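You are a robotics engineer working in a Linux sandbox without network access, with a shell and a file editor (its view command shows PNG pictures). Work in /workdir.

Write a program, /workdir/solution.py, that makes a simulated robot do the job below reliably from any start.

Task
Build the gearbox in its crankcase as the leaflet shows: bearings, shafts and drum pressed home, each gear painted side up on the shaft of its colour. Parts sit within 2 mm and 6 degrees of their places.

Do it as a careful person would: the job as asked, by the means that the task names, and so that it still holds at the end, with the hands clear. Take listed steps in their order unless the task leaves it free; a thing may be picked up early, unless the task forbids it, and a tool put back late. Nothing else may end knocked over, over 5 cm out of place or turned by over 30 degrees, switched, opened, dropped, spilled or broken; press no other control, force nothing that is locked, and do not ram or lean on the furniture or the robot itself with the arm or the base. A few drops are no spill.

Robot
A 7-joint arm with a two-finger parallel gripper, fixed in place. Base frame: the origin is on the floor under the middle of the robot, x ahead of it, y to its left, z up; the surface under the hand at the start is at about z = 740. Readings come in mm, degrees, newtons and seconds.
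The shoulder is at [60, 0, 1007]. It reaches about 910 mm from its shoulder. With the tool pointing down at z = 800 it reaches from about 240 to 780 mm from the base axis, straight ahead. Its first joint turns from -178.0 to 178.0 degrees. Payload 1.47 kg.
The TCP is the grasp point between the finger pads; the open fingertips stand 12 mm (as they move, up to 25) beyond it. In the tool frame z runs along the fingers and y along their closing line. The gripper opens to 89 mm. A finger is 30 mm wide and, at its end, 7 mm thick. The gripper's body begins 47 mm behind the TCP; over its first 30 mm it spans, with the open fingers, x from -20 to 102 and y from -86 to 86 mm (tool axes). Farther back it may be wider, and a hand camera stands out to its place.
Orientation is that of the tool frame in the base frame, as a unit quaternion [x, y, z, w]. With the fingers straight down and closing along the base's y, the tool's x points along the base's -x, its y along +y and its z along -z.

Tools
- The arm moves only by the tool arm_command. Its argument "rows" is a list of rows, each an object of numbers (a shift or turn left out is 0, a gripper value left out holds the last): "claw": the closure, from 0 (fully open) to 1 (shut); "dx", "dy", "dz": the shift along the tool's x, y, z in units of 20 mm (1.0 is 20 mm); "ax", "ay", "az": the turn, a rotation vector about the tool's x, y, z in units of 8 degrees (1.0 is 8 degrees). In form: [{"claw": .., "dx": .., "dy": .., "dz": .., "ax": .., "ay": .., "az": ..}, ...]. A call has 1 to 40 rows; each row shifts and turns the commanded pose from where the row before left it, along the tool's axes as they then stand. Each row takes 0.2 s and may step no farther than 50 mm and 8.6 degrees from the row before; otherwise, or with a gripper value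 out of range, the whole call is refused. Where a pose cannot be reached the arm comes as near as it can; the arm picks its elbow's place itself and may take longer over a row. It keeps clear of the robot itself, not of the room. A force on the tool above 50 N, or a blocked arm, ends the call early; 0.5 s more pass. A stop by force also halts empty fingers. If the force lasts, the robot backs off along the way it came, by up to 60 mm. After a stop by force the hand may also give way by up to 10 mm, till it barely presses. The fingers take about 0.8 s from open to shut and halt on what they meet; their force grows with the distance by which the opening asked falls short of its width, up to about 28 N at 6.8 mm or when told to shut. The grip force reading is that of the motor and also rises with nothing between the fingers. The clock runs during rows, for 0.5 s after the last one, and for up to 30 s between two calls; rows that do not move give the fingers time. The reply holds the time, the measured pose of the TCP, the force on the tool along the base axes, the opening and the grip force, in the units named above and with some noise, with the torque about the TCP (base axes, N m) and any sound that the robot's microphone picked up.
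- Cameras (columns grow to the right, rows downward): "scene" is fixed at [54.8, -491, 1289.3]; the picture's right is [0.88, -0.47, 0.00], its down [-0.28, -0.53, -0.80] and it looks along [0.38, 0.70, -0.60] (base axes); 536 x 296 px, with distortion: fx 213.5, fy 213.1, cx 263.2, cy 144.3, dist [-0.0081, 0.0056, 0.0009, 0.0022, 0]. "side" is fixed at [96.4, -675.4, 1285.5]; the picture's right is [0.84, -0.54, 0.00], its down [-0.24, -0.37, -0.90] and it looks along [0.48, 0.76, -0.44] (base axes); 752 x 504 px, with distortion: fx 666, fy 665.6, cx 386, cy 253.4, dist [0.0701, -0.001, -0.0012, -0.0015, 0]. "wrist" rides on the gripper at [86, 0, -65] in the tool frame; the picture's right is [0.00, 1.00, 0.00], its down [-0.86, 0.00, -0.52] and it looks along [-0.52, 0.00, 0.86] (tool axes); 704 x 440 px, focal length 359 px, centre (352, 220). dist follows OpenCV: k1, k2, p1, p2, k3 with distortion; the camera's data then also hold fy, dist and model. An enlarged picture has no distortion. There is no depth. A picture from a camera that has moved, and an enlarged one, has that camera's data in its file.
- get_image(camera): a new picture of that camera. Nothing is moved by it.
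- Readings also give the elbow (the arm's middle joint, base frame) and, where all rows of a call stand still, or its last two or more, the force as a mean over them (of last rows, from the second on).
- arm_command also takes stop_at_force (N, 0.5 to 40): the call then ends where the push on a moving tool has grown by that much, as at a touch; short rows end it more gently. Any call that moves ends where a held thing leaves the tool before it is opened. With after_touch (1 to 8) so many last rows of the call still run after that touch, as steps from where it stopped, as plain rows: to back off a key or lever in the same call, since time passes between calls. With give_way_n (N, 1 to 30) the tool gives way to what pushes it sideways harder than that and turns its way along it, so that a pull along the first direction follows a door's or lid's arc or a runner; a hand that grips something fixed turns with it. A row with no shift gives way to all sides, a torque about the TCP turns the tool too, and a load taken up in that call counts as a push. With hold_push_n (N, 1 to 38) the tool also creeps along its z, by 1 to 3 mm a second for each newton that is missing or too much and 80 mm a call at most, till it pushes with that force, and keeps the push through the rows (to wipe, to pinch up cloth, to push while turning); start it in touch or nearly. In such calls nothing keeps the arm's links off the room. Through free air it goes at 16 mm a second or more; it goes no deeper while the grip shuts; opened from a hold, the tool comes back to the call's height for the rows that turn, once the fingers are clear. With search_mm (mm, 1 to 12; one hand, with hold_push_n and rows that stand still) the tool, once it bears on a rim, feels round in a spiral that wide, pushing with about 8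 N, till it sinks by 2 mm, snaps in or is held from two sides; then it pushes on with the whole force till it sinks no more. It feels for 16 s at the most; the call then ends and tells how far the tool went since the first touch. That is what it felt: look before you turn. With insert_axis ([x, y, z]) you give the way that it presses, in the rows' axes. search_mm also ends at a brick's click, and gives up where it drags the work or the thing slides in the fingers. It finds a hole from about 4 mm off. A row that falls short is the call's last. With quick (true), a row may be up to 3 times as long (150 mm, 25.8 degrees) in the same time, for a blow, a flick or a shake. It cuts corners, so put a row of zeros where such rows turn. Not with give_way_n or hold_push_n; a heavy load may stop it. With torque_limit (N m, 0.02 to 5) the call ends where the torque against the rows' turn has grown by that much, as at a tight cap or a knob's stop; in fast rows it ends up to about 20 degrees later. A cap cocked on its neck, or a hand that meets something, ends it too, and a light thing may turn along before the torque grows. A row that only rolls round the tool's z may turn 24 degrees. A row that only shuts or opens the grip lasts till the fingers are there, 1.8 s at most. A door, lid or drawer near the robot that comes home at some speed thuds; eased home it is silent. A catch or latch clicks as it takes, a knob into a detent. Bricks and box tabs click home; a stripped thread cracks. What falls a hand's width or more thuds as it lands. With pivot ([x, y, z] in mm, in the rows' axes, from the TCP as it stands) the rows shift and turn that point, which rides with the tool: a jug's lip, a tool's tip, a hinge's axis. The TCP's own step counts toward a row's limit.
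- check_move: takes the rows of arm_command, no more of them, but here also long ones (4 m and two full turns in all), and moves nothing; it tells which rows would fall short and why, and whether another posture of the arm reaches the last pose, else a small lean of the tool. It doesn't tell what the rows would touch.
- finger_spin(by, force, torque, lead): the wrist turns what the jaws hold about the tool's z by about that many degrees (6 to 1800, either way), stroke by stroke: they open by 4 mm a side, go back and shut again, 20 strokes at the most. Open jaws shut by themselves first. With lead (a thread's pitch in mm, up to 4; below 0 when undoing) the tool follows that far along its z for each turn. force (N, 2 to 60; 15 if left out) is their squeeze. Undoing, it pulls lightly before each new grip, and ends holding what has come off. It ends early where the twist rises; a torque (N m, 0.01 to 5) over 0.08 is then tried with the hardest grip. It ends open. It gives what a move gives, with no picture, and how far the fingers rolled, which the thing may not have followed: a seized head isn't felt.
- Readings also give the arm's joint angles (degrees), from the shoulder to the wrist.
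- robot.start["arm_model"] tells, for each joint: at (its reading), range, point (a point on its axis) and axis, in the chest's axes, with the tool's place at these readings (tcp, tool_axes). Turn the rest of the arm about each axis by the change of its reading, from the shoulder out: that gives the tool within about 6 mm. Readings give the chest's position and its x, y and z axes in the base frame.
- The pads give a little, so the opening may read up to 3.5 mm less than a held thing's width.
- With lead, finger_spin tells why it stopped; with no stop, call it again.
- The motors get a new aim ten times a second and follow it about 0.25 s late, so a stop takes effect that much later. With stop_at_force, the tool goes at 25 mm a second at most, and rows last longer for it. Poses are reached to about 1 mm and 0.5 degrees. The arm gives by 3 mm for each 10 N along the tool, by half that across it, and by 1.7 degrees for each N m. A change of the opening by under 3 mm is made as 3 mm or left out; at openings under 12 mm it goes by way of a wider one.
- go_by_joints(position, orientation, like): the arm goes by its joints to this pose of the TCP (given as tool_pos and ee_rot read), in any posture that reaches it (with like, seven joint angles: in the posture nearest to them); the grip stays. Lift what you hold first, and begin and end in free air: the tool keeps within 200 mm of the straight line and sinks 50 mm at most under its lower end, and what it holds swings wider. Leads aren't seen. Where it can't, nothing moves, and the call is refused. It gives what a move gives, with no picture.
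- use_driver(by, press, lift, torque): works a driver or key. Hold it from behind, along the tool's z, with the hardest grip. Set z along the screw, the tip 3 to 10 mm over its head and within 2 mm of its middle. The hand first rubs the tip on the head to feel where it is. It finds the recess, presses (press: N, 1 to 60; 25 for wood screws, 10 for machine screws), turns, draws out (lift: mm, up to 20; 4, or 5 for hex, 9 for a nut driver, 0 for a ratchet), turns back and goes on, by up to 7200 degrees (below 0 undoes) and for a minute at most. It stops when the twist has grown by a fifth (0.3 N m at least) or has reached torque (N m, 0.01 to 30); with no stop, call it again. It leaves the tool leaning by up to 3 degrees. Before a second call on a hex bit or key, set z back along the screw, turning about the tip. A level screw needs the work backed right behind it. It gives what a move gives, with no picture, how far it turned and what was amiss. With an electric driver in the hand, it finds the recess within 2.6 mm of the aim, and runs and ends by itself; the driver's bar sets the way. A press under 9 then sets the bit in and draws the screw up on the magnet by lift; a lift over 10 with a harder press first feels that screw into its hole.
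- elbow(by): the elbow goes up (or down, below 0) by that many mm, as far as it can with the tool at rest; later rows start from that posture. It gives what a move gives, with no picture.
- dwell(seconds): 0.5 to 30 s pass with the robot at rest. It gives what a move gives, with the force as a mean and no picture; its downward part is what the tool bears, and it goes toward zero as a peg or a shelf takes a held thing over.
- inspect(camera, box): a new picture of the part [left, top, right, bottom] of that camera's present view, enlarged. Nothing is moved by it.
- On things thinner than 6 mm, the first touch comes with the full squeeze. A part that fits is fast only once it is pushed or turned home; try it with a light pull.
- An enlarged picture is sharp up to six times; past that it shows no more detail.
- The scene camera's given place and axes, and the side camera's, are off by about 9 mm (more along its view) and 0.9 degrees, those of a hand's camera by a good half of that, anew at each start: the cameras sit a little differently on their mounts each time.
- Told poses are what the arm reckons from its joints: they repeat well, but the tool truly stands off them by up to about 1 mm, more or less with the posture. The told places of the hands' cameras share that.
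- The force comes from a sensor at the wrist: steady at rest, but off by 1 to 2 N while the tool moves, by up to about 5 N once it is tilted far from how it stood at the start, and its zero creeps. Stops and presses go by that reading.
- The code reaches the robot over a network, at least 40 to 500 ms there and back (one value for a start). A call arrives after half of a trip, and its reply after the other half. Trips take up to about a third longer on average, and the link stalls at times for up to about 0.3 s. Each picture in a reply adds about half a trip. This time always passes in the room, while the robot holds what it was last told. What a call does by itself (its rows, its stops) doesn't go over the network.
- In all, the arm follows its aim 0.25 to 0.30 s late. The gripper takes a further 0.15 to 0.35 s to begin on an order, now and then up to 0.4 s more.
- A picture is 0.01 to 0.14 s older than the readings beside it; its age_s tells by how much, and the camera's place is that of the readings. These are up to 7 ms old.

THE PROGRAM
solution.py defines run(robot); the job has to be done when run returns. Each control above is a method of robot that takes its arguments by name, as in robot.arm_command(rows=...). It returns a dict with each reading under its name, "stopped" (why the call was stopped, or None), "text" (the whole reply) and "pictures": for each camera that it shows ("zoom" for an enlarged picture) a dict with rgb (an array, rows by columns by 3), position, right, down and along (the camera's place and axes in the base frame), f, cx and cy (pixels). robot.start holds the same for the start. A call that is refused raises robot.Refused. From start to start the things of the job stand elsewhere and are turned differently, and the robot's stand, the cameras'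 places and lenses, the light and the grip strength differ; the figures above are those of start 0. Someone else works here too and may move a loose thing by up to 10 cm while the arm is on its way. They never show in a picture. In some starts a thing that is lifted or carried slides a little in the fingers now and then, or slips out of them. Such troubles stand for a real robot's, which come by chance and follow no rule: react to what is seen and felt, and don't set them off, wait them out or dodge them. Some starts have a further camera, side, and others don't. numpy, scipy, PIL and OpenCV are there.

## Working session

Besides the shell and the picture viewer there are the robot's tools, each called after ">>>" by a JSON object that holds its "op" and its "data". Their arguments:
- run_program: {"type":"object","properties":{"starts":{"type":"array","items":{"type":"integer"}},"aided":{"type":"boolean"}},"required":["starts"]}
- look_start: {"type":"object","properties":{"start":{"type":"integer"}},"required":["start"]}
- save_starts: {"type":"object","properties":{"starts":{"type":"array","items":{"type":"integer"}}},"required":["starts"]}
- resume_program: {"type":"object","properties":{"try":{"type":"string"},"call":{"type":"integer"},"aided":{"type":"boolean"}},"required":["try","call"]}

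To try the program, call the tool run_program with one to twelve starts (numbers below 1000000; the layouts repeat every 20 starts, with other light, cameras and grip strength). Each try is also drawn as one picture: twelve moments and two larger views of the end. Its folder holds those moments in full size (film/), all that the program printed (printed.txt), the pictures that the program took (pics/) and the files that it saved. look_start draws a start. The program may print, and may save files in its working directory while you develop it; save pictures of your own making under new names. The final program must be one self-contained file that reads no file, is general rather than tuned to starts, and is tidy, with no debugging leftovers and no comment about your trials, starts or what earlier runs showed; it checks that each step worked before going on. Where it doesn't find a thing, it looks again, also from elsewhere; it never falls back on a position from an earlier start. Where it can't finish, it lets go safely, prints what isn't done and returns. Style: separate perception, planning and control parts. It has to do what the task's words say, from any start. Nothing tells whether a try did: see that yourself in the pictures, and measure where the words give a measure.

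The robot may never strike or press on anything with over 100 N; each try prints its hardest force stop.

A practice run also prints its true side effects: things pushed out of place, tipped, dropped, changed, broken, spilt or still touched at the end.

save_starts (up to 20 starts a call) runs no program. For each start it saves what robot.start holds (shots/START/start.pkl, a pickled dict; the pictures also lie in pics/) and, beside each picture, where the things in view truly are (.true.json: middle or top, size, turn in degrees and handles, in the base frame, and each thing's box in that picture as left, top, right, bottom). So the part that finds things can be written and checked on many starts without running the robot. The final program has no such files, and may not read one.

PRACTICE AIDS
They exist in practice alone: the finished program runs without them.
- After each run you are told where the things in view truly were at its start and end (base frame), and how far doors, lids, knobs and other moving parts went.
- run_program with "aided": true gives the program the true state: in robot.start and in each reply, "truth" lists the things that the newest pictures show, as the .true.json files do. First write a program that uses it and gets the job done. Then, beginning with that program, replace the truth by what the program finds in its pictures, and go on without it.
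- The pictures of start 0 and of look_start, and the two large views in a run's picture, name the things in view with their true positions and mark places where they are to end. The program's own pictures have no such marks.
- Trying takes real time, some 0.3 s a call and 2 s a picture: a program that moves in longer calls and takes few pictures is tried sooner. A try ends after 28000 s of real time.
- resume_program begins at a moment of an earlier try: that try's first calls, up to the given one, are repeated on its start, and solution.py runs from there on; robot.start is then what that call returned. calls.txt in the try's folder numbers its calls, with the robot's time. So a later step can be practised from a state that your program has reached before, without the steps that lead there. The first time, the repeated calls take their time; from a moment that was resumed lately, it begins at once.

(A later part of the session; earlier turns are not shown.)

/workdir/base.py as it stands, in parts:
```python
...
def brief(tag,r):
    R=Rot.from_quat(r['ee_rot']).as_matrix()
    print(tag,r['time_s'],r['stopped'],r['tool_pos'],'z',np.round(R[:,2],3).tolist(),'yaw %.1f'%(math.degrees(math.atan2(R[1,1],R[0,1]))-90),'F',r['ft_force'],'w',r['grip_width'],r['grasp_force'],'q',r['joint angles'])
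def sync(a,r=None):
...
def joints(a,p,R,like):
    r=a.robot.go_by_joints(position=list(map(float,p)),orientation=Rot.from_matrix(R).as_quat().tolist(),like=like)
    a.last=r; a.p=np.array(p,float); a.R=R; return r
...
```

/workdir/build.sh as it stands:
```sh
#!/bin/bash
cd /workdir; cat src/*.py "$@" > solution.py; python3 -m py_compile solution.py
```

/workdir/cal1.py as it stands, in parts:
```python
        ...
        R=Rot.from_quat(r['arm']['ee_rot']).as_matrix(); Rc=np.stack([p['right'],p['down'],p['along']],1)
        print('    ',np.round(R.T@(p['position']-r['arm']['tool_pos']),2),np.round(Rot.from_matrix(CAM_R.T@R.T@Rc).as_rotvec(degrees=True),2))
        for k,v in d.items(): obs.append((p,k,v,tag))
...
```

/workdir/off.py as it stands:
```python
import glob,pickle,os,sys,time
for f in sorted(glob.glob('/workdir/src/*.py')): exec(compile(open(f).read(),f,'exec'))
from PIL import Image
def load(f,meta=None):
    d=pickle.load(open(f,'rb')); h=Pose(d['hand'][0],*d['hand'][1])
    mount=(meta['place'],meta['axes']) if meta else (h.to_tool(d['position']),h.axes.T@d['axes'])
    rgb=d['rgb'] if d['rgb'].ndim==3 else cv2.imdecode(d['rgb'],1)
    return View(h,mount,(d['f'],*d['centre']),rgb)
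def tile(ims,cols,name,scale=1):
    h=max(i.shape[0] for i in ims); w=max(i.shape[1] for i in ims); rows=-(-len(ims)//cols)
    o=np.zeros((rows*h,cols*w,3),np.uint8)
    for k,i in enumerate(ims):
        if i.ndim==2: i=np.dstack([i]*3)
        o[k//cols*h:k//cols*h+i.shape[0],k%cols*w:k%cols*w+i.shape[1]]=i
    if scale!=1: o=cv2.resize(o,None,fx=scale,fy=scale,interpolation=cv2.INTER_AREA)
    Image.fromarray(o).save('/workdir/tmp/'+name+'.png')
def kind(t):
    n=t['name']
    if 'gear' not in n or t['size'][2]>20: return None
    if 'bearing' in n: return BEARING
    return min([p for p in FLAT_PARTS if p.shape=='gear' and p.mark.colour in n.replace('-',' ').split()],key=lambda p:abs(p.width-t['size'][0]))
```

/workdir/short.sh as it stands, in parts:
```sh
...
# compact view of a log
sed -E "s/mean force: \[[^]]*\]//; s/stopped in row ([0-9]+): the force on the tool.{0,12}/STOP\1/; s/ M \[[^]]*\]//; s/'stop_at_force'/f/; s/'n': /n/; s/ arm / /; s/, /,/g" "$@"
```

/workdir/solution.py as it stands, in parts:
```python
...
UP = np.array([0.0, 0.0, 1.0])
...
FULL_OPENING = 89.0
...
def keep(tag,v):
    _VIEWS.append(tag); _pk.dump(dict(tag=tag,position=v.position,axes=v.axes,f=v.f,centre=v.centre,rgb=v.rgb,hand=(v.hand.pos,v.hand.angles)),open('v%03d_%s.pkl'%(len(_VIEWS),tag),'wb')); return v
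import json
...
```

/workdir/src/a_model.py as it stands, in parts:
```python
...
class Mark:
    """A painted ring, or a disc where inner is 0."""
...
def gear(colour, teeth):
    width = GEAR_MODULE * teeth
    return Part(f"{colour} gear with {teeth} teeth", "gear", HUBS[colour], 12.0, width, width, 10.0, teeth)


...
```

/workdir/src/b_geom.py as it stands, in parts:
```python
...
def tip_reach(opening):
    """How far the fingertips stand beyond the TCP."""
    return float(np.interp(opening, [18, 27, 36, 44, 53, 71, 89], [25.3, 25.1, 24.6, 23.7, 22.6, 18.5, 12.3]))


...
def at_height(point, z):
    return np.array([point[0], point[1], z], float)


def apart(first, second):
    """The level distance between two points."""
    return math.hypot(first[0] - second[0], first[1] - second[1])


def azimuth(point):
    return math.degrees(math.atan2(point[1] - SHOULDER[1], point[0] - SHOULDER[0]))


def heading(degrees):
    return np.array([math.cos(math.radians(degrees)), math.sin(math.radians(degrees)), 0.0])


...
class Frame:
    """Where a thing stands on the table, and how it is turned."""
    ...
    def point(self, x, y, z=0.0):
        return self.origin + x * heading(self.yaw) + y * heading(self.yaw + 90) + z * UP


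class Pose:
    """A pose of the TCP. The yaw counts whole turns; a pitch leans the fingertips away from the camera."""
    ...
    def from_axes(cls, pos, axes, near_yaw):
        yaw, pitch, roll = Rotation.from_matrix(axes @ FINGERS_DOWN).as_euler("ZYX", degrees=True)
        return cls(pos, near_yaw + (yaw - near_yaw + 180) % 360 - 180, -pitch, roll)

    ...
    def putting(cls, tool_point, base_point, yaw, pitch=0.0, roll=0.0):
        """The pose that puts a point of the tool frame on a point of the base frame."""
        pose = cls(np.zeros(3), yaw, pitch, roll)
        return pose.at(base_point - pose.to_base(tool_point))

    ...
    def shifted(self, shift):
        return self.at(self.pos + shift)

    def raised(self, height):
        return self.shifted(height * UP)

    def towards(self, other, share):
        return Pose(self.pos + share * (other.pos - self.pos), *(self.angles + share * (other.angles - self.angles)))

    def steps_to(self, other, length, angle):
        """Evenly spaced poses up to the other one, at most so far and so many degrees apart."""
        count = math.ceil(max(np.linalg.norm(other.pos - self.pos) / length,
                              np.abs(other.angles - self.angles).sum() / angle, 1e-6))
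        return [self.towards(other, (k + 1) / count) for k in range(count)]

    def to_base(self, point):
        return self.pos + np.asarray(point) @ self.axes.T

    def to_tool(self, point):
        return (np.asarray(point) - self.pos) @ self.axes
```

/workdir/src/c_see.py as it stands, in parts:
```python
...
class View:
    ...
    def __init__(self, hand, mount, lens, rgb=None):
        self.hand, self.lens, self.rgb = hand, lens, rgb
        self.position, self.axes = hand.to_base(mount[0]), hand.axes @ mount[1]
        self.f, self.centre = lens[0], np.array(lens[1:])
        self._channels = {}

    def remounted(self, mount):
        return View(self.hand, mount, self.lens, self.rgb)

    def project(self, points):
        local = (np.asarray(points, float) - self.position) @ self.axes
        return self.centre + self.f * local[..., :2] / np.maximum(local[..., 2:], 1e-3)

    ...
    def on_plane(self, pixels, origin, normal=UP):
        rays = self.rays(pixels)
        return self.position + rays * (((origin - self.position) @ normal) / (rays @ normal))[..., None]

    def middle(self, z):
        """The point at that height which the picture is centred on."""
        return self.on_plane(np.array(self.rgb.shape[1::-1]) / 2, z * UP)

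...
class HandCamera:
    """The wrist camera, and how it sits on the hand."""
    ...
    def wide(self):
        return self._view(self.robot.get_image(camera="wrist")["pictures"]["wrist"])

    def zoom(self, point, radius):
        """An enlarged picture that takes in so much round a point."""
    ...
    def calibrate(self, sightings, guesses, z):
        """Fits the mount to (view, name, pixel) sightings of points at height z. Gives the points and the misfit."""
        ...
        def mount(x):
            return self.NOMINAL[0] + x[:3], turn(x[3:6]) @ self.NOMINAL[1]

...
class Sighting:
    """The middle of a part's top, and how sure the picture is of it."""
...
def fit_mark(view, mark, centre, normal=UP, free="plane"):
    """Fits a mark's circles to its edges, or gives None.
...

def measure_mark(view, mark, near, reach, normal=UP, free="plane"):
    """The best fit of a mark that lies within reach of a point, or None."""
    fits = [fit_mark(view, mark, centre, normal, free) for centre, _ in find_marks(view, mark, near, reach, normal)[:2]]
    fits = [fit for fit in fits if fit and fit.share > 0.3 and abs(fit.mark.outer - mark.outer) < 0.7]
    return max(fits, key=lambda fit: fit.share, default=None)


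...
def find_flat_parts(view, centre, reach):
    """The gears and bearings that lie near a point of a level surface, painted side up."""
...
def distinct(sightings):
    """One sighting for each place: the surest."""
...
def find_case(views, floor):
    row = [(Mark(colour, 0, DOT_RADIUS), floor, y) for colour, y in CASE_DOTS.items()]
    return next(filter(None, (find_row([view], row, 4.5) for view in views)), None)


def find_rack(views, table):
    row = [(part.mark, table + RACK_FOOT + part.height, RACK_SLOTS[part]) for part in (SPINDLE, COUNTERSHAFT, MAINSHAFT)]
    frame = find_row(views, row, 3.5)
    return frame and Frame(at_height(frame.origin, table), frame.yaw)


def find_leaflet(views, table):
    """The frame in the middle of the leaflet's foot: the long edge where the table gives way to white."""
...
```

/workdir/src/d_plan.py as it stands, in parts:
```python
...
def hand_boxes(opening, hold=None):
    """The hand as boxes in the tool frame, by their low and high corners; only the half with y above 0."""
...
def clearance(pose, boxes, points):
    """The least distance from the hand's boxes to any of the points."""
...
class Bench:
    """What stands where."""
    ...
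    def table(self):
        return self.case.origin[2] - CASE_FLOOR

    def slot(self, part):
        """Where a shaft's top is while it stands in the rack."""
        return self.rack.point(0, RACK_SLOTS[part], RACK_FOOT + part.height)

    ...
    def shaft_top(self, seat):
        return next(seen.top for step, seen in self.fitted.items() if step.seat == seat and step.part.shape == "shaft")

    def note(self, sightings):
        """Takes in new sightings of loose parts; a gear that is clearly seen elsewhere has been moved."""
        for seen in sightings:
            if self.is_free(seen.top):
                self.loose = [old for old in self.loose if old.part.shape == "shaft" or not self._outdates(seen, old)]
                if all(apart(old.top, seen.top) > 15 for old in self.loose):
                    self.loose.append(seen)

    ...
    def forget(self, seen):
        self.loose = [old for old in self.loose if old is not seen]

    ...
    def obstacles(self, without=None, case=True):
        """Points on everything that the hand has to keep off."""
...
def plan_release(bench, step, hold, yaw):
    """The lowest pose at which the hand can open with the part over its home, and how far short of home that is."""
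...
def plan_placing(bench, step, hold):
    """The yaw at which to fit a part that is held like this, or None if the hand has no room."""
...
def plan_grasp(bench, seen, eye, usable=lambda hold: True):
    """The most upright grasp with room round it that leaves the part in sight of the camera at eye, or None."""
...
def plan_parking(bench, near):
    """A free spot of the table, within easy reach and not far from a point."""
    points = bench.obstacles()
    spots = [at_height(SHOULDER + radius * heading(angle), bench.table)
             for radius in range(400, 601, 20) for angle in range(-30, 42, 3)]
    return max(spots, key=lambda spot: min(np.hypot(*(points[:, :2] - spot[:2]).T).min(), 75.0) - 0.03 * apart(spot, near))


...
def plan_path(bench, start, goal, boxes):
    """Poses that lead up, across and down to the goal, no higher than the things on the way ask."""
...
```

```bash
cd /workdir && cat > src/e_control.py <<'E'
# ======================================================================================
# Control
# ======================================================================================

PRESS_LIMIT = 46.0


class Setback(Exception):
    """A try went wrong in a way that another try may mend."""


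class Unfinished(Exception):
    """The job cannot go on."""


class Arm:
    """Moves the hand to poses of the base frame, and keeps the last readings."""

    def __init__(self, robot):
        self.robot, self.claw = robot, 0.0
        self._read(robot.start, 180.0)
        self.aim = self.pose

    def _read(self, reply, near_yaw):
        self.pose = Pose.from_axes(reply["tool_pos"], Rotation.from_quat(reply["ee_rot"]).as_matrix(), near_yaw)
        self.force, self.opening = np.array(reply["ft_force"], float), reply["grip_width"]
        self.stopped, self.snapped = reply.get("stopped"), "snap" in reply.get("text", "")

    def _send(self, path, **options):
        rows = []
        for start, end in zip([self.aim] + path, path):
            shift = start.to_tool(end.pos) / 20.0
            spin = Rotation.from_matrix(start.axes.T @ end.axes).as_rotvec(degrees=True) / 8.0
            rows.append(dict(zip(("claw", "dx", "dy", "dz", "ax", "ay", "az"), map(float, (self.claw, *shift, *spin)))))
        self._read(self.robot.arm_command(rows=rows, **options), path[-1].yaw)
        self.aim = self.pose if self.stopped else path[-1]

    def jump(self, pose, like):
        quaternion = Rotation.from_matrix(pose.axes).as_quat()
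        self._read(self.robot.go_by_joints(position=pose.pos.tolist(), orientation=quaternion.tolist(), like=like), pose.yaw)
        self.aim = pose

    def move(self, *poses, step=30.0, rest=3):
        """Goes through free air, with a pause at each corner so that none is cut."""
        path = []
        for start, end in zip((self.aim,) + poses, poses):
            if np.linalg.norm(end.pos - start.pos) + np.abs(end.angles - start.angles).sum() > 0.01:
                path += start.steps_to(end, step, 8.0) + [end]
        path += [poses[-1]] * rest
        for first in range(0, len(path), 40):
            self._send(path[first:first + 40])
            if self.stopped or np.linalg.norm(self.pose.pos - self.aim.pos) > 5:
                self.aim = self.pose
                raise Setback(f"a move ended early ({self.stopped})")
        self.aim = self.aim.towards(self.pose, 0.2)

    def feel(self, shift, force, step=1.5):
        """Creeps along a shift; tells whether it was stopped on the way."""
        start = self.aim
        path = start.steps_to(start.shifted(shift), max(step, np.linalg.norm(shift) / 39), 8.0)
        self._send(path, stop_at_force=force)
        if self.stopped:
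            self.aim = start.shifted(shift * ((self.pose.pos - start.pos) @ shift) / (shift @ shift))
        return bool(self.stopped)

    def rest(self, rows=3):
        self._send([self.aim] * rows)

    def search(self, radius, force):
        """Feels round for a hole with what the hand holds."""
        down = self.aim.axes.T @ -UP
        self._send([self.aim] * 3, hold_push_n=force, search_mm=radius, insert_axis=down.tolist())
        self.aim = self.pose

    def set_opening(self, opening):
        """Sets the opening for the next move."""
        self.claw = float(np.clip(1 - opening / FULL_OPENING, 0, 1))

    def open_to(self, opening):
        self.set_opening(opening)
        self.rest(4)

    def press(self):
        """Pushes straight down until a snap or the force limit, and eases off. Tells whether it snapped.

        The arm yields outwards under load, so each step also draws in and follows the side force.
        """
        zero, snapped = self.force, self.snapped
        for _ in range(16):
            push = self.force - zero
            if snapped or push[2] > PRESS_LIMIT - 1.5:
                break
            depth = float(np.clip((PRESS_LIMIT - push[2]) / 2.2, 1.0, 4.0))
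            end = self.aim.shifted(-depth * (UP + 0.43 * heading(azimuth(self.aim.pos))) + 0.3 * at_height(push, 0))
            self._send([self.aim.towards(end, share) for share in (1 / 3, 2 / 3, 1, 1)])
            snapped = self.snapped
            if self.stopped:
                break
        self._send([self.aim.towards(self.pose, share) for share in (0.5, 1, 1)])
        return snapped


class Builder:
    """Carries out the leaflet's steps, and checks each before the next."""
    SURVEY = (-2, -20, -38, 16, 34, 52)
    CALIBRATION = ((180, (-30, 0, 125)), (270, (50, 0, 115)), (270, (-70, -20, 190)),
                   (90, (-80, 10, 130)), (90, (60, 10, 200)), (90, (30, 10, 105)))

    def __init__(self, robot):
        self.arm = Arm(robot)
        self.camera = HandCamera(robot, self.arm)
        self.bench, self.hold = None, None

    # ---- getting about

    def go(self, goal, opening=None):
        """Goes to a pose clear of everything, setting the opening on the way."""
        boxes = hand_boxes(max(self.arm.opening, opening or 0), self.hold)
        path = plan_path(self.bench, self.arm.aim, goal, boxes)
        if opening is not None:
            self.arm.move(path[0], rest=0) if path[0].pos[2] > self.arm.aim.pos[2] + 1 else None
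            self.arm.set_opening(opening)
        self.arm.move(*path)

    @staticmethod
    def lookout(angle, radius=540.0):
        return Pose(at_height(SHOULDER + radius * heading(angle), TABLE_HEIGHT + 280), angle + 90, -15)

    def look_round(self, radius=540.0):
        """Wide pictures of the whole table."""
        self.arm.set_opening(FULL_OPENING)
        views = []
        for angle in sorted(self.SURVEY, key=lambda angle: angle * (1 if azimuth(self.arm.pose.pos) < 7 else -1)):
            self.arm.move(self.lookout(angle, radius), step=40, rest=2)
            views.append(self.camera.wide())
        return views

    # ---- finding the case, the rack and the parts

    def survey(self):
        self.arm.jump(Pose([480, 0, TABLE_HEIGHT + 280], 90), like=[0, 0, 0, 110, 0, 70, 90])
        views = []
        for radius in (540, 470, 600):
            views += self.look_round(radius)
            case = find_case(views, TABLE_HEIGHT + CASE_FLOOR)
            if case:
                break
        else:
            raise Unfinished("the crankcase was not found")
        self.bench = bench = Bench(case)
        self.measure_case()
        views = [view.remounted(self.camera.mount) for view in views]
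        for radius in (500, 580, None):
            bench.rack = find_rack(views, bench.table)
            if bench.rack or radius is None:
                break
            self.go(self.lookout(0))
            views += self.look_round(radius)
        if bench.rack is None:
            raise Unfinished("the rack of shafts was not found")
        bench.loose = [Sighting(part, bench.slot(part)) for part in RACK_SLOTS]
        self.take_stock(views)

    def take_stock(self, views):
        bench = self.bench
        bench.leaflet = find_leaflet(views, bench.table)
        bench.loose = [seen for seen in bench.loose if seen.part.shape == "shaft"]
        found = distinct([seen for view in views for seen in find_flat_parts(view, view.middle(bench.table), 330)])
        bench.note(reversed(found))

    def see_dots(self, reach):
        case = self.bench.case
        view = self.camera.zoom(case.point(0, -2), 62)
        fits = {colour: measure_mark(view, Mark(colour, 0, DOT_RADIUS), case.point(0, y), reach) for colour, y in CASE_DOTS.items()}
        return view, {colour: fit.centre for colour, fit in fits.items() if fit}

    def place_case(self, dots):
        row = dots["blue"] - dots["red"]
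        yaw = math.degrees(math.atan2(-row[0], row[1]))
        self.bench.case = Frame(np.mean([dots[colour] - y * heading(yaw + 90) for colour, y in CASE_DOTS.items()], 0), yaw)

    def measure_case(self):
        """Calibrates the camera on the case's three dots, and finds the height of its floor by a light touch."""
        arm, bench, sightings = self.arm, self.bench, []
        guesses = {colour: bench.case.point(0, y) for colour, y in CASE_DOTS.items()}
        arm.move(self.lookout(azimuth(bench.case.origin)), step=40, rest=0)
        for yaw, offset in self.CALIBRATION:
            arm.move(Pose(bench.case.point(*offset), bench.case.yaw + yaw), rest=4)
            view, dots = self.see_dots(22)
            sightings += [(view, colour, view.project(dot)) for colour, dot in dots.items()]
        dots, misfit = self.camera.calibrate(sightings, guesses, bench.case.origin[2])
        if len(sightings) < 12 or misfit > 1.0:
            raise Unfinished("the camera could not be calibrated")
        self.place_case(dots)

        between_seats = bench.case.point(*np.mean([SEATS["yellow"], SEATS["blue"]], 0), SEAT_RIM)
        touch = Pose.putting([0, 0, tip_reach(9)], between_seats, bench.case.yaw + 90)
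        arm.set_opening(9)
        arm.move(touch.raised(60), touch.raised(12))
        if not arm.feel(-22 * UP, 3, step=0.7):
            raise Unfinished("the crankcase is not at the height at which it was seen")
        arm.rest()
        floor = arm.pose.pos[2] - tip_reach(9) - SEAT_RIM
        self.place_case(self.camera.calibrate(sightings, guesses, floor)[0])

        arm.move(touch.raised(30), rest=0)
        arm.set_opening(FULL_OPENING)
        arm.move(Pose(bench.case.point(33, 3, 95), bench.case.yaw + 90), rest=5)
        dots = self.see_dots(4)[1]
        if len(dots) == len(CASE_DOTS):
            self.place_case(dots)

    def locate(self, part):
        """The best sighting of a part; without one, the table is searched afresh."""
        for radius in (540, 470, 600, None):
            known = [seen for seen in self.bench.loose if seen.part == part]
            if known:
                return max(known, key=lambda seen: seen.score)
            if radius is None:
                raise Unfinished(f"the {part.name} was not found")
            self.go(self.lookout(azimuth(self.arm.pose.pos), radius))
            self.take_stock(self.look_round(radius))

    def look_closely(self, seen):
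        """Measures a part from just above it, and notes what lies round it. Gives the fit of its mark, or None."""
        bench, part = self.bench, seen.part
        if part is DRUM:
            return Fit(seen.top, UP, part.mark, 1.0)
        if part.shape == "shaft":
            return measure_mark(self.camera.zoom(seen.top, 13), part.mark, seen.top, 7)
        view = self.camera.wide()
        around = find_flat_parts(view, at_height(seen.top, bench.table), 150)
        bench.note([other for other in around if apart(other.top, seen.top) > 15])
        view = self.camera.zoom(seen.top, part.girth / 2 + 10)
        here = find_flat_parts(view, at_height(seen.top, bench.table), 10)
        if here and here[0].part == part:
            return measure_mark(view, part.mark, here[0].top, 3)
        bench.forget(seen)
        bench.note([other for other in around + here if apart(other.top, seen.top) <= 15 and other.score > 0.8][-1:])
        return None

    # ---- taking a part

    def fetch(self, step):
        """Picks up the part of a step in a way that lets the hand fit it."""
        def usable(hold):
            return plan_placing(self.bench, step, hold) is not None

        eye = self.camera.mount[0]
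        for _ in range(8):
            seen = self.locate(step.part)
            grasp = plan_grasp(self.bench, seen, eye, usable) or plan_grasp(self.bench, seen, eye)
            if grasp is None:
                raise Unfinished(f"there is no room to take the {step.part.name}")
            if not self.take(seen, grasp):
                continue
            if usable(self.hold):
                return
            self.park()
        raise Unfinished(f"the {step.part.name} could not be picked up")

    def take(self, seen, grasp):
        arm, bench, part = self.arm, self.bench, seen.part
        self.go(grasp.pose.raised(HOVER), max(grasp.opening, 45))
        fit = self.look_closely(seen)
        if fit is None:
            bench.forget(seen)
            return False
        pose, seen.top = grasp.pose.shifted(fit.centre - seen.top), fit.centre
        if clearance(pose, hand_boxes(grasp.opening), bench.obstacles(without=seen)) < min(grasp.room - 1.5, 3.0):
            return False
        arm.set_opening(grasp.opening)
        arm.move(pose.raised(part.neck + 8))
        if arm.feel(pose.pos - arm.aim.pos, 6, step=4) and arm.pose.pos[2] > pose.pos[2] + 2:
            arm.move(pose.raised(HOVER))
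            return False
        arm.open_to(0)
        if abs(arm.opening - part.width + 0.7) > 2.2:
            arm.open_to(grasp.opening)
            arm.move(pose.raised(HOVER))
            bench.forget(seen)
            return False
        self.hold = replace(grasp.hold, top=arm.pose.to_tool(fit.centre) * [1, 0, 1], mark=fit.mark)
        bench.forget(seen)
        arm.feel(14 * UP, 15, step=2.5)
        self.check_grip()
        arm.move(pose.raised(HOVER), rest=0)
        return True

    def check_grip(self):
        if self.arm.opening < self.hold.part.width - 4:
            raise Setback(f"the {self.hold.part.name} left the fingers")

    def check_hold(self):
        """Looks at the part in the fingers, and takes any slide into account."""
        self.check_grip()
        hold = self.hold
        if hold.part is DRUM:
            self.camera.zoom(self.arm.pose.to_base(hold.top), 16)
            return
        view = self.camera.zoom(self.arm.pose.to_base(hold.top), hold.mark.outer + 9)
        top, axis = view.hand.to_base(hold.top), view.hand.axes @ hold.axis
        fit = measure_mark(view, hold.mark, top, 9, axis, free="place")
        if fit is None:
            raise Setback(f"the {hold.part.name} cannot be made out in the fingers")
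        centre = fit.centre
        if abs((centre - top) @ axis) < 1.0:
            centre = view.on_plane(view.project(centre), top, axis)
        self.hold = replace(hold, top=view.hand.to_tool(centre))

    def park(self):
        """Sets the held part down on a free spot of the table."""
        hold, spot = self.hold, plan_parking(self.bench, self.arm.pose.pos)
        pose = hold.pose(spot + hold.part.height * UP, azimuth(spot) + 90)
        self.go(pose.raised(15))
        self.arm.feel(-22 * UP, 4)
        self.let_go()
        self.bench.loose.append(Sighting(hold.part, spot + hold.part.height * UP))

    def let_go(self, spare=SPARE_OPENING):
        part, self.hold = self.hold.part, None
        self.arm.open_to(part.width + spare)
        self.arm.move(self.arm.aim.raised(part.neck + 15))

    # ---- fitting a part

    def hover_over(self, step, yaw, height):
        """Brings the held part to that height over its home, lined up by a fresh look at it."""
        top = self.bench.home(step) + height * UP
        self.go(self.hold.pose(top, yaw).raised(4))
        self.check_hold()
        self.arm.move(self.hold.pose(top, yaw))

    def short_of_home(self, step):
        return self.arm.pose.to_base(self.hold.top)[2] - self.bench.home(step)[2]

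    def press_on_top(self, step):
        """Presses a part that stands in its seat with the nearly shut fingertips."""
        opening = 8 if step.part.shape == "bearing" else 0
        touch = Pose.putting([0, 0, tip_reach(opening)], self.bench.home(step), self.bench.case.yaw + 90)
        self.go(touch.raised(14), opening)
        self.arm.feel(-16 * UP, 4, step=1.0)
        snapped = self.arm.snapped or self.arm.press()
        self.arm.move(touch.raised(25))
        return snapped

    def fit_bearing(self, step, yaw):
        self.hover_over(step, yaw, SEAT_RIM + 5)
        self.arm.feel(-(SEAT_RIM + 5) * UP, 6, step=1.0)
        self.check_grip()
        if self.short_of_home(step) > SEAT_RIM - 1.5:
            self.arm.search(4, 10)
        self.let_go()
        return self.press_on_top(step)

    def fit_shaft(self, step, yaw):
        self.hover_over(step, yaw, BEARING.height + 6)
        self.arm.feel(-(BEARING.height + 8) * UP, 6, step=1.0)
        self.check_grip()
        if self.short_of_home(step) > 5:
            self.arm.search(6, 10)
        if self.short_of_home(step) > 5:
            raise Setback(f"the {step.part.name} did not go into its seat")
        snapped = self.arm.press()
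        self.let_go()
        return snapped or self.press_on_top(step)

    def fit_gear(self, step, yaw):
        arm = self.arm
        shaft = self.bench.shaft_top(step.seat)[2] - (self.bench.home(step)[2] - step.part.height)
        self.hover_over(step, yaw, shaft + 5)
        release = plan_release(self.bench, step, self.hold, yaw)[0]
        for _ in range(4):
            if not arm.feel((release.pos[2] - arm.aim.pos[2]) * UP, 8, step=3) or arm.pose.pos[2] < release.pos[2] + 2:
                break
            self.check_grip()
            arm.search(3, 8)
        if self.short_of_home(step) > shaft - 6:
            raise Setback(f"the {step.part.name} did not go onto its shaft")
        self.let_go(7)
        return True

    def see_home(self, step):
        """Where a fitted part's top is seen, or None if it is not at its home."""
        home = self.bench.home(step)
        if step.part is DRUM:
            self.camera.zoom(home, 25)
            return home
        view = self.camera.zoom(home, step.part.girth / 2 + 5)
        fit = fit_mark(view, step.part.mark, home) if step.part.shape == "gear" else measure_mark(view, step.part.mark, home, 3)
        return fit.centre if fit and fit.share > 0.25 and apart(fit.centre, home) < 1.6 else None

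    def carry_out(self, step):
        for _ in range(5):
            try:
                if self.hold is None:
                    self.fetch(step)
                yaw = plan_placing(self.bench, step, self.hold) or self.bench.case.yaw + 90
                done = {"bearing": self.fit_bearing, "shaft": self.fit_shaft, "gear": self.fit_gear}[step.part.shape](step, yaw)
                self.bench.fitted[step] = seen = Sighting(step.part, self.bench.home(step))
                top = self.see_home(step)
                if top is None or not done:
                    raise Unfinished(f"the {step.part.name} is not seen to be home")
                seen.top = top
                return
            except Setback as setback:
                print(f"Trying again: {setback}.")
                if self.hold and self.arm.opening < self.hold.part.width - 4:
                    self.hold = None
                self.arm.move(self.arm.pose.raised(20))
        raise Unfinished(f"the {step.part.name} could not be fitted")

    def withdraw(self):
        if self.hold:
            self.park()
        if self.bench:
            self.go(self.lookout(0, 420), FULL_OPENING)

    def build(self):
        try:
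            self.survey()
            for step in STEPS:
                self.carry_out(step)
            print("The gearbox is built.")
        except (Unfinished, Setback) as reason:
            left = [step.part.name for step in STEPS if not self.bench or step not in self.bench.fitted]
            print(f"Stopped: {reason}. Not fitted: {', '.join(left)}.")
        self.withdraw()


def run(robot):
    Builder(robot).build()
E
cat > dev.py <<'E'


# ---- dev harness
import pickle as _pk, functools as _ft, traceback as _tb
_LOG=open('log.txt','w'); _VIEWS=[]; _CTX=['']
def _f(x):
    if isinstance(x,np.ndarray): return str(np.round(x,2).tolist()).replace(' ','')
    if isinstance(x,(float,np.floating)): return '%.2f'%x
    if isinstance(x,Pose): return 'P%s%s'%(_f(x.pos.round(1)),_f(x.angles.round(1)))
    if isinstance(x,Part): return x.name.replace(' gear with ','').replace(' teeth','')
    if isinstance(x,Step): return _f(x.part)+'>'+x.seat
    if isinstance(x,Sighting): return 'S(%s %s %.2f)'%(_f(x.part),_f(x.top.round(1)),x.score)
    if isinstance(x,Mark): return 'M%.2f/%.2f'%(x.inner,x.outer)
    if isinstance(x,Fit): return 'Fit(%s %s %.2f)'%(_f(x.centre),_f(x.mark),x.share)
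    if isinstance(x,Hold): return 'H(%s p%.1f r%.1f)'%(_f(x.top),x.pitch,x.roll)
    if isinstance(x,Grasp): return 'G(%s o%.0f c%.1f)'%(_f(x.pose),x.opening,x.room)
    if isinstance(x,Frame): return 'F(%s %.2f)'%(_f(x.origin),x.yaw)
    if isinstance(x,(list,tuple)): return '['+' '.join(map(_f,x))+']'
    if isinstance(x,(View,Builder,Bench)): return ''
    return str(x)[:80]
def log(*a): print(*[x if isinstance(x,str) else _f(x) for x in a],file=_LOG,flush=True)
class Rec:
    def __init__(s,r): s._r=r; s.start=r.start; s.Refused=r.Refused; s.n=0; s.T={}
    def __getattr__(s,k):
        def f(**kw):
            s.n+=1; r=getattr(s._r,k)(**kw); s.last=r
            o=' '.join('%s=%s'%(a[:6],_f(b)) for a,b in kw.items() if a not in('rows','camera','box','position','orientation','like','insert_axis'))
            if 'rows' in kw: o+=' n%d'%len(kw['rows'])
            if 'tool_pos' in r and k not in('inspect','get_image'):
                p=Pose.from_axes(r['tool_pos'],Rotation.from_quat(r['ee_rot']).as_matrix(),180)
                extra=[l for l in r['text'].split('\n') if not l.startswith(('time_s','tool_pos','ee_rot','ft_force','moment','grip_w','grasp_f','joint','elbow','chest','stopped in row'))]
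                log('  #%d'%s.n,'%.0f'%r['time_s'],k[:3],o,p,'F',np.array(r['ft_force']),'w',r['grip_width'],(r['stopped'] or '')[:90],*extra)
            else: log('  #%d'%s.n,k[:3])
            for t in r.get('truth',[]):
                st=(tuple(t['centre']),t['tilt'])
                if t['name']!='gearbox bearing' and s.T.get(t['name'],st)!=st: log('     truth',t['name'],str(t['centre']),'tilt',str(t['tilt']))
                s.T[t['name']]=st
            return r
        return f
def keep(tag,v):
    _VIEWS.append(tag); _pk.dump(dict(tag=tag,position=v.position,axes=v.axes,f=v.f,centre=v.centre,rgb=cv2.imencode('.png',v.rgb)[1].ravel(),hand=(v.hand.pos,v.hand.angles),hold=_B and _B[0].hold and (_B[0].hold.top,_B[0].hold.pitch)),open('v%03d_%s.pkl'%(len(_VIEWS),tag),'wb')); log('    view',str(len(_VIEWS)),tag); return v
_B=[]
def _trace(owner,name,show=True):
    g=owner[name] if isinstance(owner,dict) else getattr(owner,name)
    def w(*a,**k):
        if show and not isinstance(owner,dict): log('>',name,*a)
        _CTX.append(name)
        try: r=g(*a,**k)
        except Exception as e: log('<',name,'RAISED',repr(e)); raise
        finally: _CTX.pop()
        if name in('check_hold','take'): log('<',name,r,a[0].hold)
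        elif name in('measure_case',): log('<',name,a[0].bench.case,a[0].camera.mount[0])
        elif name in('take_stock',): log('<',name,a[0].bench.rack,a[0].bench.leaflet,a[0].bench.loose)
        elif r is not None or not show: log('<',name,r)
        return r
    if isinstance(owner,dict): owner[name]=w
    else: setattr(owner,name,w)
for _n in [n for n,v in vars(Builder).items() if callable(v) and not isinstance(v,staticmethod) and n[0]!='_' and n not in('go','build','check_grip','see_dots','place_case','short_of_home','look_round','let_go')]: _trace(Builder,_n,_n not in('look_closely','see_home','locate'))
_trace(globals(),'measure_mark',False); _trace(Arm,'press',False)
_v=HandCamera._view
HandCamera._view=lambda s,p: keep(_CTX[-1],_v(s,p))
def run(robot):
    b=Builder(Rec(robot)); _B.append(b)
    try: b.build()
    except Exception: log(_tb.format_exc()); print(_tb.format_exc()[-600:])
E
./build.sh dev.py && echo ok
```

```text
ok
```

>>> {"op": "run_program", "data": {"starts": [41]}}

```text
start 41: the program ran to its end; ended at 349 s after 176 calls; force stops 0; side effects: none; picture: runs/009_start41/film.png
truly, at the start (base frame, mm): biggest yellow-ringed gear middle [690.0, 370.0, 746.0], turned -70.0 degrees; big yellow-ringed gear middle [538.0, 172.0, 746.0], turned -69.0 degrees; small yellow-ringed gear middle [681.0, 265.0, 746.0], turned -81.0 degrees; smallest yellow-ringed gear middle [571.0, 387.0, 746.0], turned -97.0 degrees; small blue-ringed gear middle [636.0, -168.0, 746.0], turned -77.0 degrees; medium blue-ringed gear middle [528.0, 327.0, 746.0], turned -110.0 degrees; big blue-ringed gear middle [656.0, -99.0, 746.0], turned -108.0 degrees; red-ringed gear middle [526.0, -192.0, 746.0], turned -105.0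 degrees; gearbox bearing middle [526.0, -116.0, 745.0], turned -59.0 degrees; gearbox bearing middle [605.0, -233.0, 745.0], turned -97.0 degrees; mainshaft middle [740.0, -140.0, 793.0], turned -90.0 degrees; countershaft middle [740.0, -190.0, 787.0], turned -90.0 degrees; kick-start spindle middle [740.0, -240.0, 778.0], turned -90.0 degrees; shift drum middle [740.0, -295.0, 782.0], turned -90.0 degrees
truly, at the end (base frame, mm): biggest yellow-ringed gear middle [635.0, 37.0, 803.0], turned -45.0 degrees; big yellow-ringed gear middle [538.0, 172.0, 746.0], turned -69.0 degrees; small yellow-ringed gear middle [681.0, 265.0, 746.0], turned -81.0 degrees; smallest yellow-ringed gear middle [571.0, 387.0, 746.0], turned -97.0 degrees; small blue-ringed gear middle [636.0, -168.0, 746.0], turned -77.0 degrees; medium blue-ringed gear middle [528.0, 327.0, 746.0], turned -110.0 degrees; big blue-ringed gear middle [656.0, -99.0, 746.0], turned -108.0 degrees; red-ringed gear middle [526.0, -192.0, 746.0], turned -105.0 degrees; gearbox bearing middle [635.0, 37.0, 790.0], turned -58.0 degrees; gearbox bearing middle [635.0, 75.0, 790.0], turned -97.0 degrees; mainshaft middle [635.0, 75.0, 834.0], turned -90.0 degrees; countershaft middle [635.0, 37.0, 828.0], turned -126.0 degrees; kick-start spindle middle [740.0, -240.0, 778.0], turned -90.0 degrees; shift drum middle [740.0, -295.0, 782.0], turned -90.0 degrees
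Trying again: a move ended early (None).
Stopped: the yellow gear with 37 teeth was not found. Not fitted: yellow gear with 37 teeth, yellow gear with 32 teeth, yellow gear with 28 teeth, yellow gear with 24 teeth, blue gear with 18 teeth, blue gear with 22 teeth, blue gear with 26 teeth, kick-start spindle, red gear with 20 teeth, shift drum.
```

```bash
cd /workdir
grep -v 'view \|^  #[0-9]* \(ins\|get\)$' runs/009_start41/log.txt | sed -n '18,215p' | cut -c1-190 | awk 'NR<75 || NR>125'
```

```text
< measure_mark Fit([597.21,79.16,785.0] M0.00/4.96 1.00)
  #19 37 arm  n10 P[533.9,16.5,975.2][269.8,0.2,0.0] F [-0.2,0.1,0.2] w 88.80  mean force: [-0.43, -0.03, 0.18]
< measure_mark Fit([598.34,-2.05,785.0] M0.00/4.93 1.00)
< measure_mark Fit([598.25,41.24,785.0] M0.00/4.94 1.00)
< measure_mark Fit([598.21,79.12,785.0] M0.00/4.95 1.00)
  #21 43 arm  n28 P[524.3,45.7,915.9][90.3,0.0,0.2] F [-0.1,0.0,0.0] w 88.80  mean force: [-0.07, 0.09, 0.09]
< measure_mark Fit([606.08,-11.09,785.0] M0.00/4.99 1.00)
< measure_mark Fit([606.13,32.29,785.0] M0.00/4.97 1.00)
< measure_mark Fit([606.2,70.41,785.0] M0.00/4.93 1.00)
  #23 47 arm  n11 P[663.6,46.4,985.5][90.3,0.0,0.2] F [0.0,-0.1,-0.1] w 88.80  mean force: [0.05, -0.06, 0.16]
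< measure_mark Fit([604.78,-11.28,785.0] M0.00/4.95 1.00)
< measure_mark Fit([604.74,31.93,785.0] M0.00/4.91 1.00)
< measure_mark Fit([604.73,69.86,785.0] M0.00/4.92 1.00)
  #25 49 arm  n9 P[634.0,46.7,889.8][90.3,0.0,0.2] F [0.1,-0.1,0.1] w 88.80  mean force: [0.03, -0.18, -0.01]
< measure_mark Fit([604.54,-11.11,785.0] M0.00/4.99 1.00)
< measure_mark Fit([604.49,32.37,785.0] M0.00/4.96 1.00)
< measure_mark Fit([604.48,70.61,785.0] M0.00/4.93 1.00)
  #27 52 arm  n8 P[634.3,56.1,829.3][90.1,-0.0,-0.3] F [-0.2,-0.1,0.1] w 9.70  mean force: [-0.1, -0.03, -0.05]
  #28 57 arm stop_a=3 n32 P[634.2,55.9,816.9][90.1,-0.0,-0.2] F [-0.3,0.0,0.8] w 9.70 stopped in row 22: the force on the tool changed by as much as was asked; the commanded po
  #29 58 arm  n3 P[634.3,55.9,816.9][90.1,-0.0,-0.3] F [-0.2,-0.1,0.2] w 9.70  mean force: [-0.17, -0.04, 0.27]
  #30 60 arm  n2 P[634.3,55.5,846.8][90.0,-0.1,-0.1] F [-0.2,-0.1,0.1] w 9.70 
  #31 62 arm  n8 P[634.2,39.9,879.3][90.2,0.1,0.1] F [-0.1,0.0,0.0] w 88.80  mean force: [-0.18, -0.2, 0.17]
< measure_mark Fit([601.41,-6.49,785.1] M0.00/4.91 1.00)
< measure_mark Fit([601.35,36.38,785.1] M0.00/4.87 1.00)
< measure_mark Fit([601.3,74.01,785.1] M0.00/4.85 1.00)
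< measure_case F([601.35,36.4,785.1] 0.08) [80.81,2.85,-62.87]
> take_stock  [     ]
< take_stock F([739.77,-190.6,740.1] 0.35) F([813.64,44.49,740.1] 7.00) [S(mainshaft [739.5,-140.6,841.9] 1.00) S(countershaft [739.8,-190.6,830.1] 1.00) S(kick-start spindle [740.1,-240.6,8
> carry_out  bearing>blue
> fetch  bearing>blue
< locate S(bearing [604.7,-233.1,750.1] 1.20)
> take  S(bearing [604.7,-233.1,750.1] 1.20) G(P[604.7,-233.1,768.9][90.0,0.0,0.0] o42 c25.0)
  #33 70 arm  n18 P[604.1,-232.9,814.1][89.7,-0.0,0.0] F [-0.3,0.1,0.0] w 44.30  mean force: [-0.13, 0.0, -0.08]
< measure_mark Fit([604.61,-233.46,750.1] M9.01/12.90 1.00)
< look_closely Fit([604.61,-233.46,750.1] M9.01/12.90 1.00)
  #36 73 arm  n6 P[604.5,-233.1,782.4][89.7,-0.0,0.0] F [-0.2,0.0,0.2] w 41.60  mean force: [-0.04, 0.04, 0.05]
  #37 74 arm stop_a=6 n4 P[604.7,-233.1,768.8][89.7,-0.0,0.0] F [-0.1,-0.1,0.0] w 41.60 
  #38 76 arm  n4 P[604.6,-233.2,768.9][90.2,-0.0,0.0] F [-0.2,-0.1,0.2] w 31.60  mean force: [-0.07, -0.02, 0.14]
  #39 78 arm stop_a=15 n6 P[605.0,-233.3,782.9][90.2,-0.0,-0.2] F [-0.1,0.3,-0.4] w 31.60 
  #40 79 arm  n3 P[604.5,-233.9,813.4][90.2,-0.0,0.0] F [-0.2,-0.1,-0.4] w 31.60 
< take True H([0.26,-0.0,18.8] p0.0 r0.0)
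> fit_bearing  bearing>blue 90.08
> hover_over  bearing>blue 90.08 11.50
  #41 84 arm  n20 P[633.9,74.5,829.2][90.2,-0.0,0.0] F [0.0,0.1,-0.1] w 31.60  mean force: [-0.03, 0.13, -0.35]
> check_hold 
< measure_mark Fit([633.77,73.82,810.68] M9.01/12.90 1.00)
< check_hold None H([0.44,0.14,18.8] p0.0 r0.0)
  #43 86 arm  n5 P[633.9,74.5,824.9][90.2,-0.0,0.0] F [-0.1,-0.1,-0.3] w 31.60  mean force: [-0.11, -0.01, -0.36]
  #44 90 arm stop_a=6 n12 P[634.6,74.5,816.3][90.2,-0.0,0.0] F [-0.2,0.1,0.7] w 31.60 stopped in row 12: the force on the tool changed by as much as was asked; the commanded po
  #45 91 arm  n4 P[634.6,74.5,816.3][90.2,-0.0,0.0] F [-0.1,0.2,0.2] w 41.60  mean force: [-0.09, 0.13, 0.07]
  #46 93 arm  n5 P[634.0,74.3,837.6][90.2,-0.0,0.0] F [0.0,0.1,-0.2] w 41.60  mean force: [-0.24, 0.04, 0.04]
> press_on_top  bearing>blue
  #47 96 arm  n7 P[634.1,74.3,834.6][90.2,-0.0,0.0] F [-0.1,0.2,0.1] w 7.30  mean force: [-0.13, 0.08, -0.02]
  #48 100 arm stop_a=4 n16 P[634.6,74.6,820.9][90.2,-0.0,0.0] F [-0.9,0.1,3.7] w 7.30 
  #49 101 arm  n4 P[634.6,74.5,820.8][90.2,-0.0,-0.3] F [-0.5,0.4,8.3] w 7.30 
  #50 103 arm  n4 P[634.6,74.5,820.8][90.2,-0.0,-0.6] F [-1.3,0.0,14.0] w 7.30 
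  #51 104 arm  n4 P[634.4,74.5,820.7][90.2,-0.0,-0.8] F [-2.3,-0.2,19.6] w 7.30 
  #52 106 arm  n4 P[633.9,74.1,820.6][90.2,-0.0,-1.5] F [0.1,-0.4,23.9] w 7.30 
  #53 107 arm  n4 P[632.4,74.2,819.6][90.2,-0.0,-1.3] F [-3.5,-0.3,29.2] w 7.60  heard: snap
  #54 109 arm  n3 P[632.5,74.2,820.0][90.2,-0.0,-1.1] F [0.5,0.0,1.0] w 7.30 
< press True
  #55 110 arm  n5 P[634.0,74.3,845.7][90.2,-0.0,-0.2] F [-0.3,0.2,0.0] w 7.30  mean force: [-0.4, 0.03, 0.2]
< press_on_top True
< fit_bearing True
< measure_mark Fit([634.37,73.86,795.1] M9.01/12.94 0.89)
< see_home [634.37,73.86,795.1]
> carry_out  bearing>yellow
> fetch  bearing>yellow
< locate S(bearing [525.9,-116.6,750.1] 1.18)
> take  S(bearing [525.9,-116.6,750.1] 1.18) G(P[525.9,-116.6,768.9][90.0,0.0,0.0] o42 c25.0)
  #57 114 arm  n15 P[525.7,-116.2,814.1][90.2,-0.0,-0.2] F [-0.2,0.2,0.0] w 45.10  mean force: [-0.03, 0.13, -0.09]
< measure_mark Fit([525.79,-116.63,750.1] M9.00/12.88 1.00)
< look_closely Fit([525.79,-116.63,750.1] M9.00/12.88 1.00)
  #60 117 arm  n6 P[525.9,-116.5,782.8][89.7,0.0,-0.2] F [-0.2,0.0,0.1] w 42.40  mean force: [-0.08, -0.02, -0.1]
  #92 180 arm stop_a=6 n18 P[634.8,74.4,881.5][90.2,-0.0,0.0] F [-0.4,0.1,0.2] w 11.10 stopped in row 18: the force on the tool changed by as much as was asked; the commanded po
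  #93 182 arm  n4 P[633.8,74.8,881.5][90.2,-0.1,-0.2] F [-0.2,-0.1,5.2] w 11.10 
  #94 183 arm  n4 P[633.5,74.6,881.5][90.2,-0.1,-0.6] F [-0.2,0.3,9.0] w 11.10 
  #95 185 arm  n4 P[633.6,74.7,880.8][90.2,-0.2,-0.8] F [2.3,0.6,12.0] w 11.10  heard: snap
  #96 186 arm  n3 P[633.6,74.7,880.8][90.2,-0.0,-0.6] F [1.3,0.3,-2.2] w 11.10 
< press True
  #97 188 arm  n4 P[633.8,74.6,881.1][90.2,-0.0,-0.6] F [-0.4,0.2,0.2] w 21.60  mean force: [0.0, 0.24, -0.68]
  #98 190 arm  n6 P[633.7,74.6,923.8][90.2,-0.0,-0.6] F [-0.2,0.0,-0.4] w 21.60  mean force: [-0.36, -0.02, -0.36]
< fit_shaft True
< measure_mark Fit([634.38,74.42,882.7] M0.00/4.69 1.00)
< see_home [634.38,74.42,882.7]
> carry_out  countershaft>yellow
> fetch  countershaft>yellow
< locate S(countershaft [739.8,-190.6,830.1] 1.00)
> take  S(countershaft [739.8,-190.6,830.1] 1.00) G(P[739.3,-189.9,835.9][126.0,-2.0,0.0] o23 c20.9)
  #100 194 arm  n17 P[739.2,-190.7,880.9][125.9,-1.9,-0.1] F [-0.2,0.0,-0.1] w 44.30  mean force: [0.0, 0.12, -0.27]
< measure_mark Fit([739.32,-190.84,830.1] M0.00/5.36 1.00)
< look_closely Fit([739.32,-190.84,830.1] M0.00/5.36 1.00)
  #102 196 arm  n5 P[738.6,-190.9,864.2][125.9,-1.9,-0.1] F [-0.3,0.0,-0.1] w 22.40  mean force: [-0.2, 0.07, -0.43]
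  #103 199 arm stop_a=6 n8 P[739.1,-190.4,836.4][125.9,-1.9,-0.1] F [-0.4,0.0,-0.4] w 22.40 
  #104 201 arm  n4 P[739.1,-190.4,836.4][125.9,-1.9,-0.1] F [-0.3,-0.1,-0.1] w 12.70  mean force: [-0.34, -0.02, -0.18]
  #105 203 arm stop_a=15 n6 P[739.5,-191.0,850.6][125.9,-1.9,-0.1] F [-0.3,0.3,-1.4] w 12.70 
  #106 204 arm  n3 P[739.0,-190.7,881.0][125.9,-1.9,-0.1] F [-0.2,0.1,-1.3] w 12.70 
< take True H([0.28,0.0,6.31] p-2.0 r0.0)
> fit_shaft  countershaft>yellow 90.08
> hover_over  countershaft>yellow 90.08 16.00
  #107 208 arm  n18 P[634.5,37.3,896.9][90.3,-2.3,0.0] F [-0.2,0.0,-1.4] w 12.70  mean force: [-0.13, 0.06, -1.64]
> check_hold 
< measure_mark Fit([634.33,36.59,890.55] M0.00/5.36 1.00)
< check_hold None H([0.46,0.1,6.32] p-2.0 r0.0)
  #109 210 arm  n5 P[634.5,37.1,893.0][89.8,-2.3,-0.0] F [-0.2,0.0,-1.6] w 12.70  mean force: [-0.25, 0.12, -1.49]
  #110 215 arm stop_a=6 n18 P[634.7,36.8,878.8][89.9,-2.1,-0.0] F [-0.5,0.3,0.1] w 12.70 stopped in row 18: the force on the tool changed by as much as was asked; the commanded po
  #111 216 arm  n4 P[634.3,36.6,878.7][89.8,-2.1,-0.3] F [0.1,0.3,5.3] w 12.70 
  #112 218 arm  n4 P[633.6,36.7,878.4][89.8,-2.1,-0.7] F [0.4,0.3,8.9] w 12.70 
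  #113 219 arm  n4 P[633.5,36.5,878.3][89.8,-2.1,-0.8] F [-0.7,0.7,14.1] w 12.70 
  #114 221 arm  n4 P[633.1,36.6,878.2][89.8,-2.1,-1.1] F [-0.8,0.4,19.2] w 12.70 
  #115 222 arm  n4 P[633.8,37.2,877.2][89.8,-2.1,-1.5] F [4.3,0.4,21.3] w 13.20  heard: snap
  #116 224 arm  n3 P[633.9,37.1,877.2][89.8,-2.0,-1.2] F [1.8,2.1,-1.5] w 13.20 
< press True
  #117 226 arm  n4 P[634.0,36.9,877.3][89.8,-2.4,-1.5] F [-0.2,0.1,-0.3] w 23.20  mean force: [0.15, 0.59, -0.24]
  #118 228 arm  n6 P[634.4,36.4,912.4][90.0,-2.0,-1.4] F [-0.2,0.1,-0.2] w 23.20  mean force: [-0.41, 0.15, -0.16]
< fit_shaft True
< measure_mark Fit([634.57,36.64,870.9] M0.00/5.36 1.00)
< see_home [634.57,36.64,870.9]
> carry_out  yellow37>yellow
> fetch  yellow37>yellow
< locate S(yellow37 [688.6,369.6,752.1] 1.09)
> take  S(yellow37 [688.6,369.6,752.1] 1.09) G(P[688.9,370.2,765.6][66.0,6.0,0.0] o66 c25.0)
  #120 233 arm  n20 P[689.3,369.7,810.4][66.0,6.0,-0.1] F [-0.4,0.1,-0.1] w 65.60  mean force: [-0.24, 0.05, -0.27]
< measure_mark Fit([689.38,369.21,752.1] M9.26/11.71 1.00)
< look_closely Fit([689.38,369.21,752.1] M9.26/11.71 1.00)
  #123 235 arm  n5 P[689.8,369.5,783.7][66.0,6.0,-0.1] F [-0.4,0.3,-0.1] w 65.60  mean force: [-0.3, 0.12, -0.28]
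  #124 237 arm stop_a=6 n5 P[689.7,369.0,765.2][66.0,6.0,-0.2] F [-0.5,-0.1,0.2] w 65.60 
  #125 239 arm  n4 P[689.6,369.2,765.4][66.0,6.0,-0.1] F [-0.2,0.2,-0.1] w 53.20  mean force: [-0.41, -0.03, 0.08]
  #126 240 arm stop_a=15 n6 P[689.3,369.3,779.1][66.0,5.9,-0.2] F [-0.5,0.2,-1.6] w 53.20 
  #127 242 arm  n3 P[689.7,368.9,810.3][66.0,6.0,-0.1] F [-0.4,0.1,-1.5] w 53.20 
< take True H([1.47,0.0,13.22] p6.0 r0.0)
> fit_gear  yellow37>yellow 90.08
> hover_over  yellow37>yellow 90.08 78.80
  #128 247 arm  n23 P[634.2,36.1,905.0][90.1,6.0,0.2] F [-0.3,-0.1,-1.5] w 53.20  mean force: [-0.15, 0.0, -1.64]
> check_hold 
< measure_mark Fit([633.96,35.36,892.32] M9.26/11.71 1.00)
< check_hold None H([1.45,0.13,13.22] p6.0 r0.0)
  #130 249 arm  n5 P[634.7,36.2,900.9][90.1,6.0,0.2] F [-0.2,-0.1,-1.5] w 53.20  mean force: [-0.21, -0.03, -1.46]
  #131 252 arm stop_a=8 n26 P[634.9,36.4,874.4][90.1,6.0,0.2] F [-0.4,-0.1,-1.5] w 53.20 stopped in row 12: the force on the tool changed by as much as was asked; the commanded po
  #132 273 arm hold_p=8 search=3 n3 P[634.2,36.5,824.5][89.6,6.5,-0.8] F [-0.3,-0.9,5.8] w 53.20  mean force: [-0.44, -1.02, 4.94] the tool went since the first touch: [-0.6, 0.4, 0.1]
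  #133 274 arm stop_a=8 n1 P[634.2,36.4,824.5][89.6,6.4,-0.7] F [0.4,-1.0,5.0] w 53.20 
  #134 276 arm  n4 P[634.1,36.4,824.6][89.6,6.4,-0.7] F [-0.4,-0.2,0.0] w 62.90  mean force: [-0.22, -0.07, 0.16]
  #135 278 arm  n5 P[632.1,37.3,844.9][90.0,6.4,-0.2] F [-0.1,-0.1,0.0] w 62.90  mean force: [-0.34, -0.12, 0.08]
< fit_gear RAISED Setback('a move ended early (None)')
  #136 279 arm  n5 P[631.6,37.3,864.9][90.0,6.4,-0.2] F [-0.2,-0.1,-0.1] w 62.90  mean force: [-0.31, 0.07, 0.15]
> fetch  yellow37>yellow
  #137 283 arm  n15 P[598.8,35.5,1020.5][93.6,-15.0,-0.2] F [-0.3,0.0,0.1] w 62.90  mean force: [-0.31, 0.03, -0.02]
```

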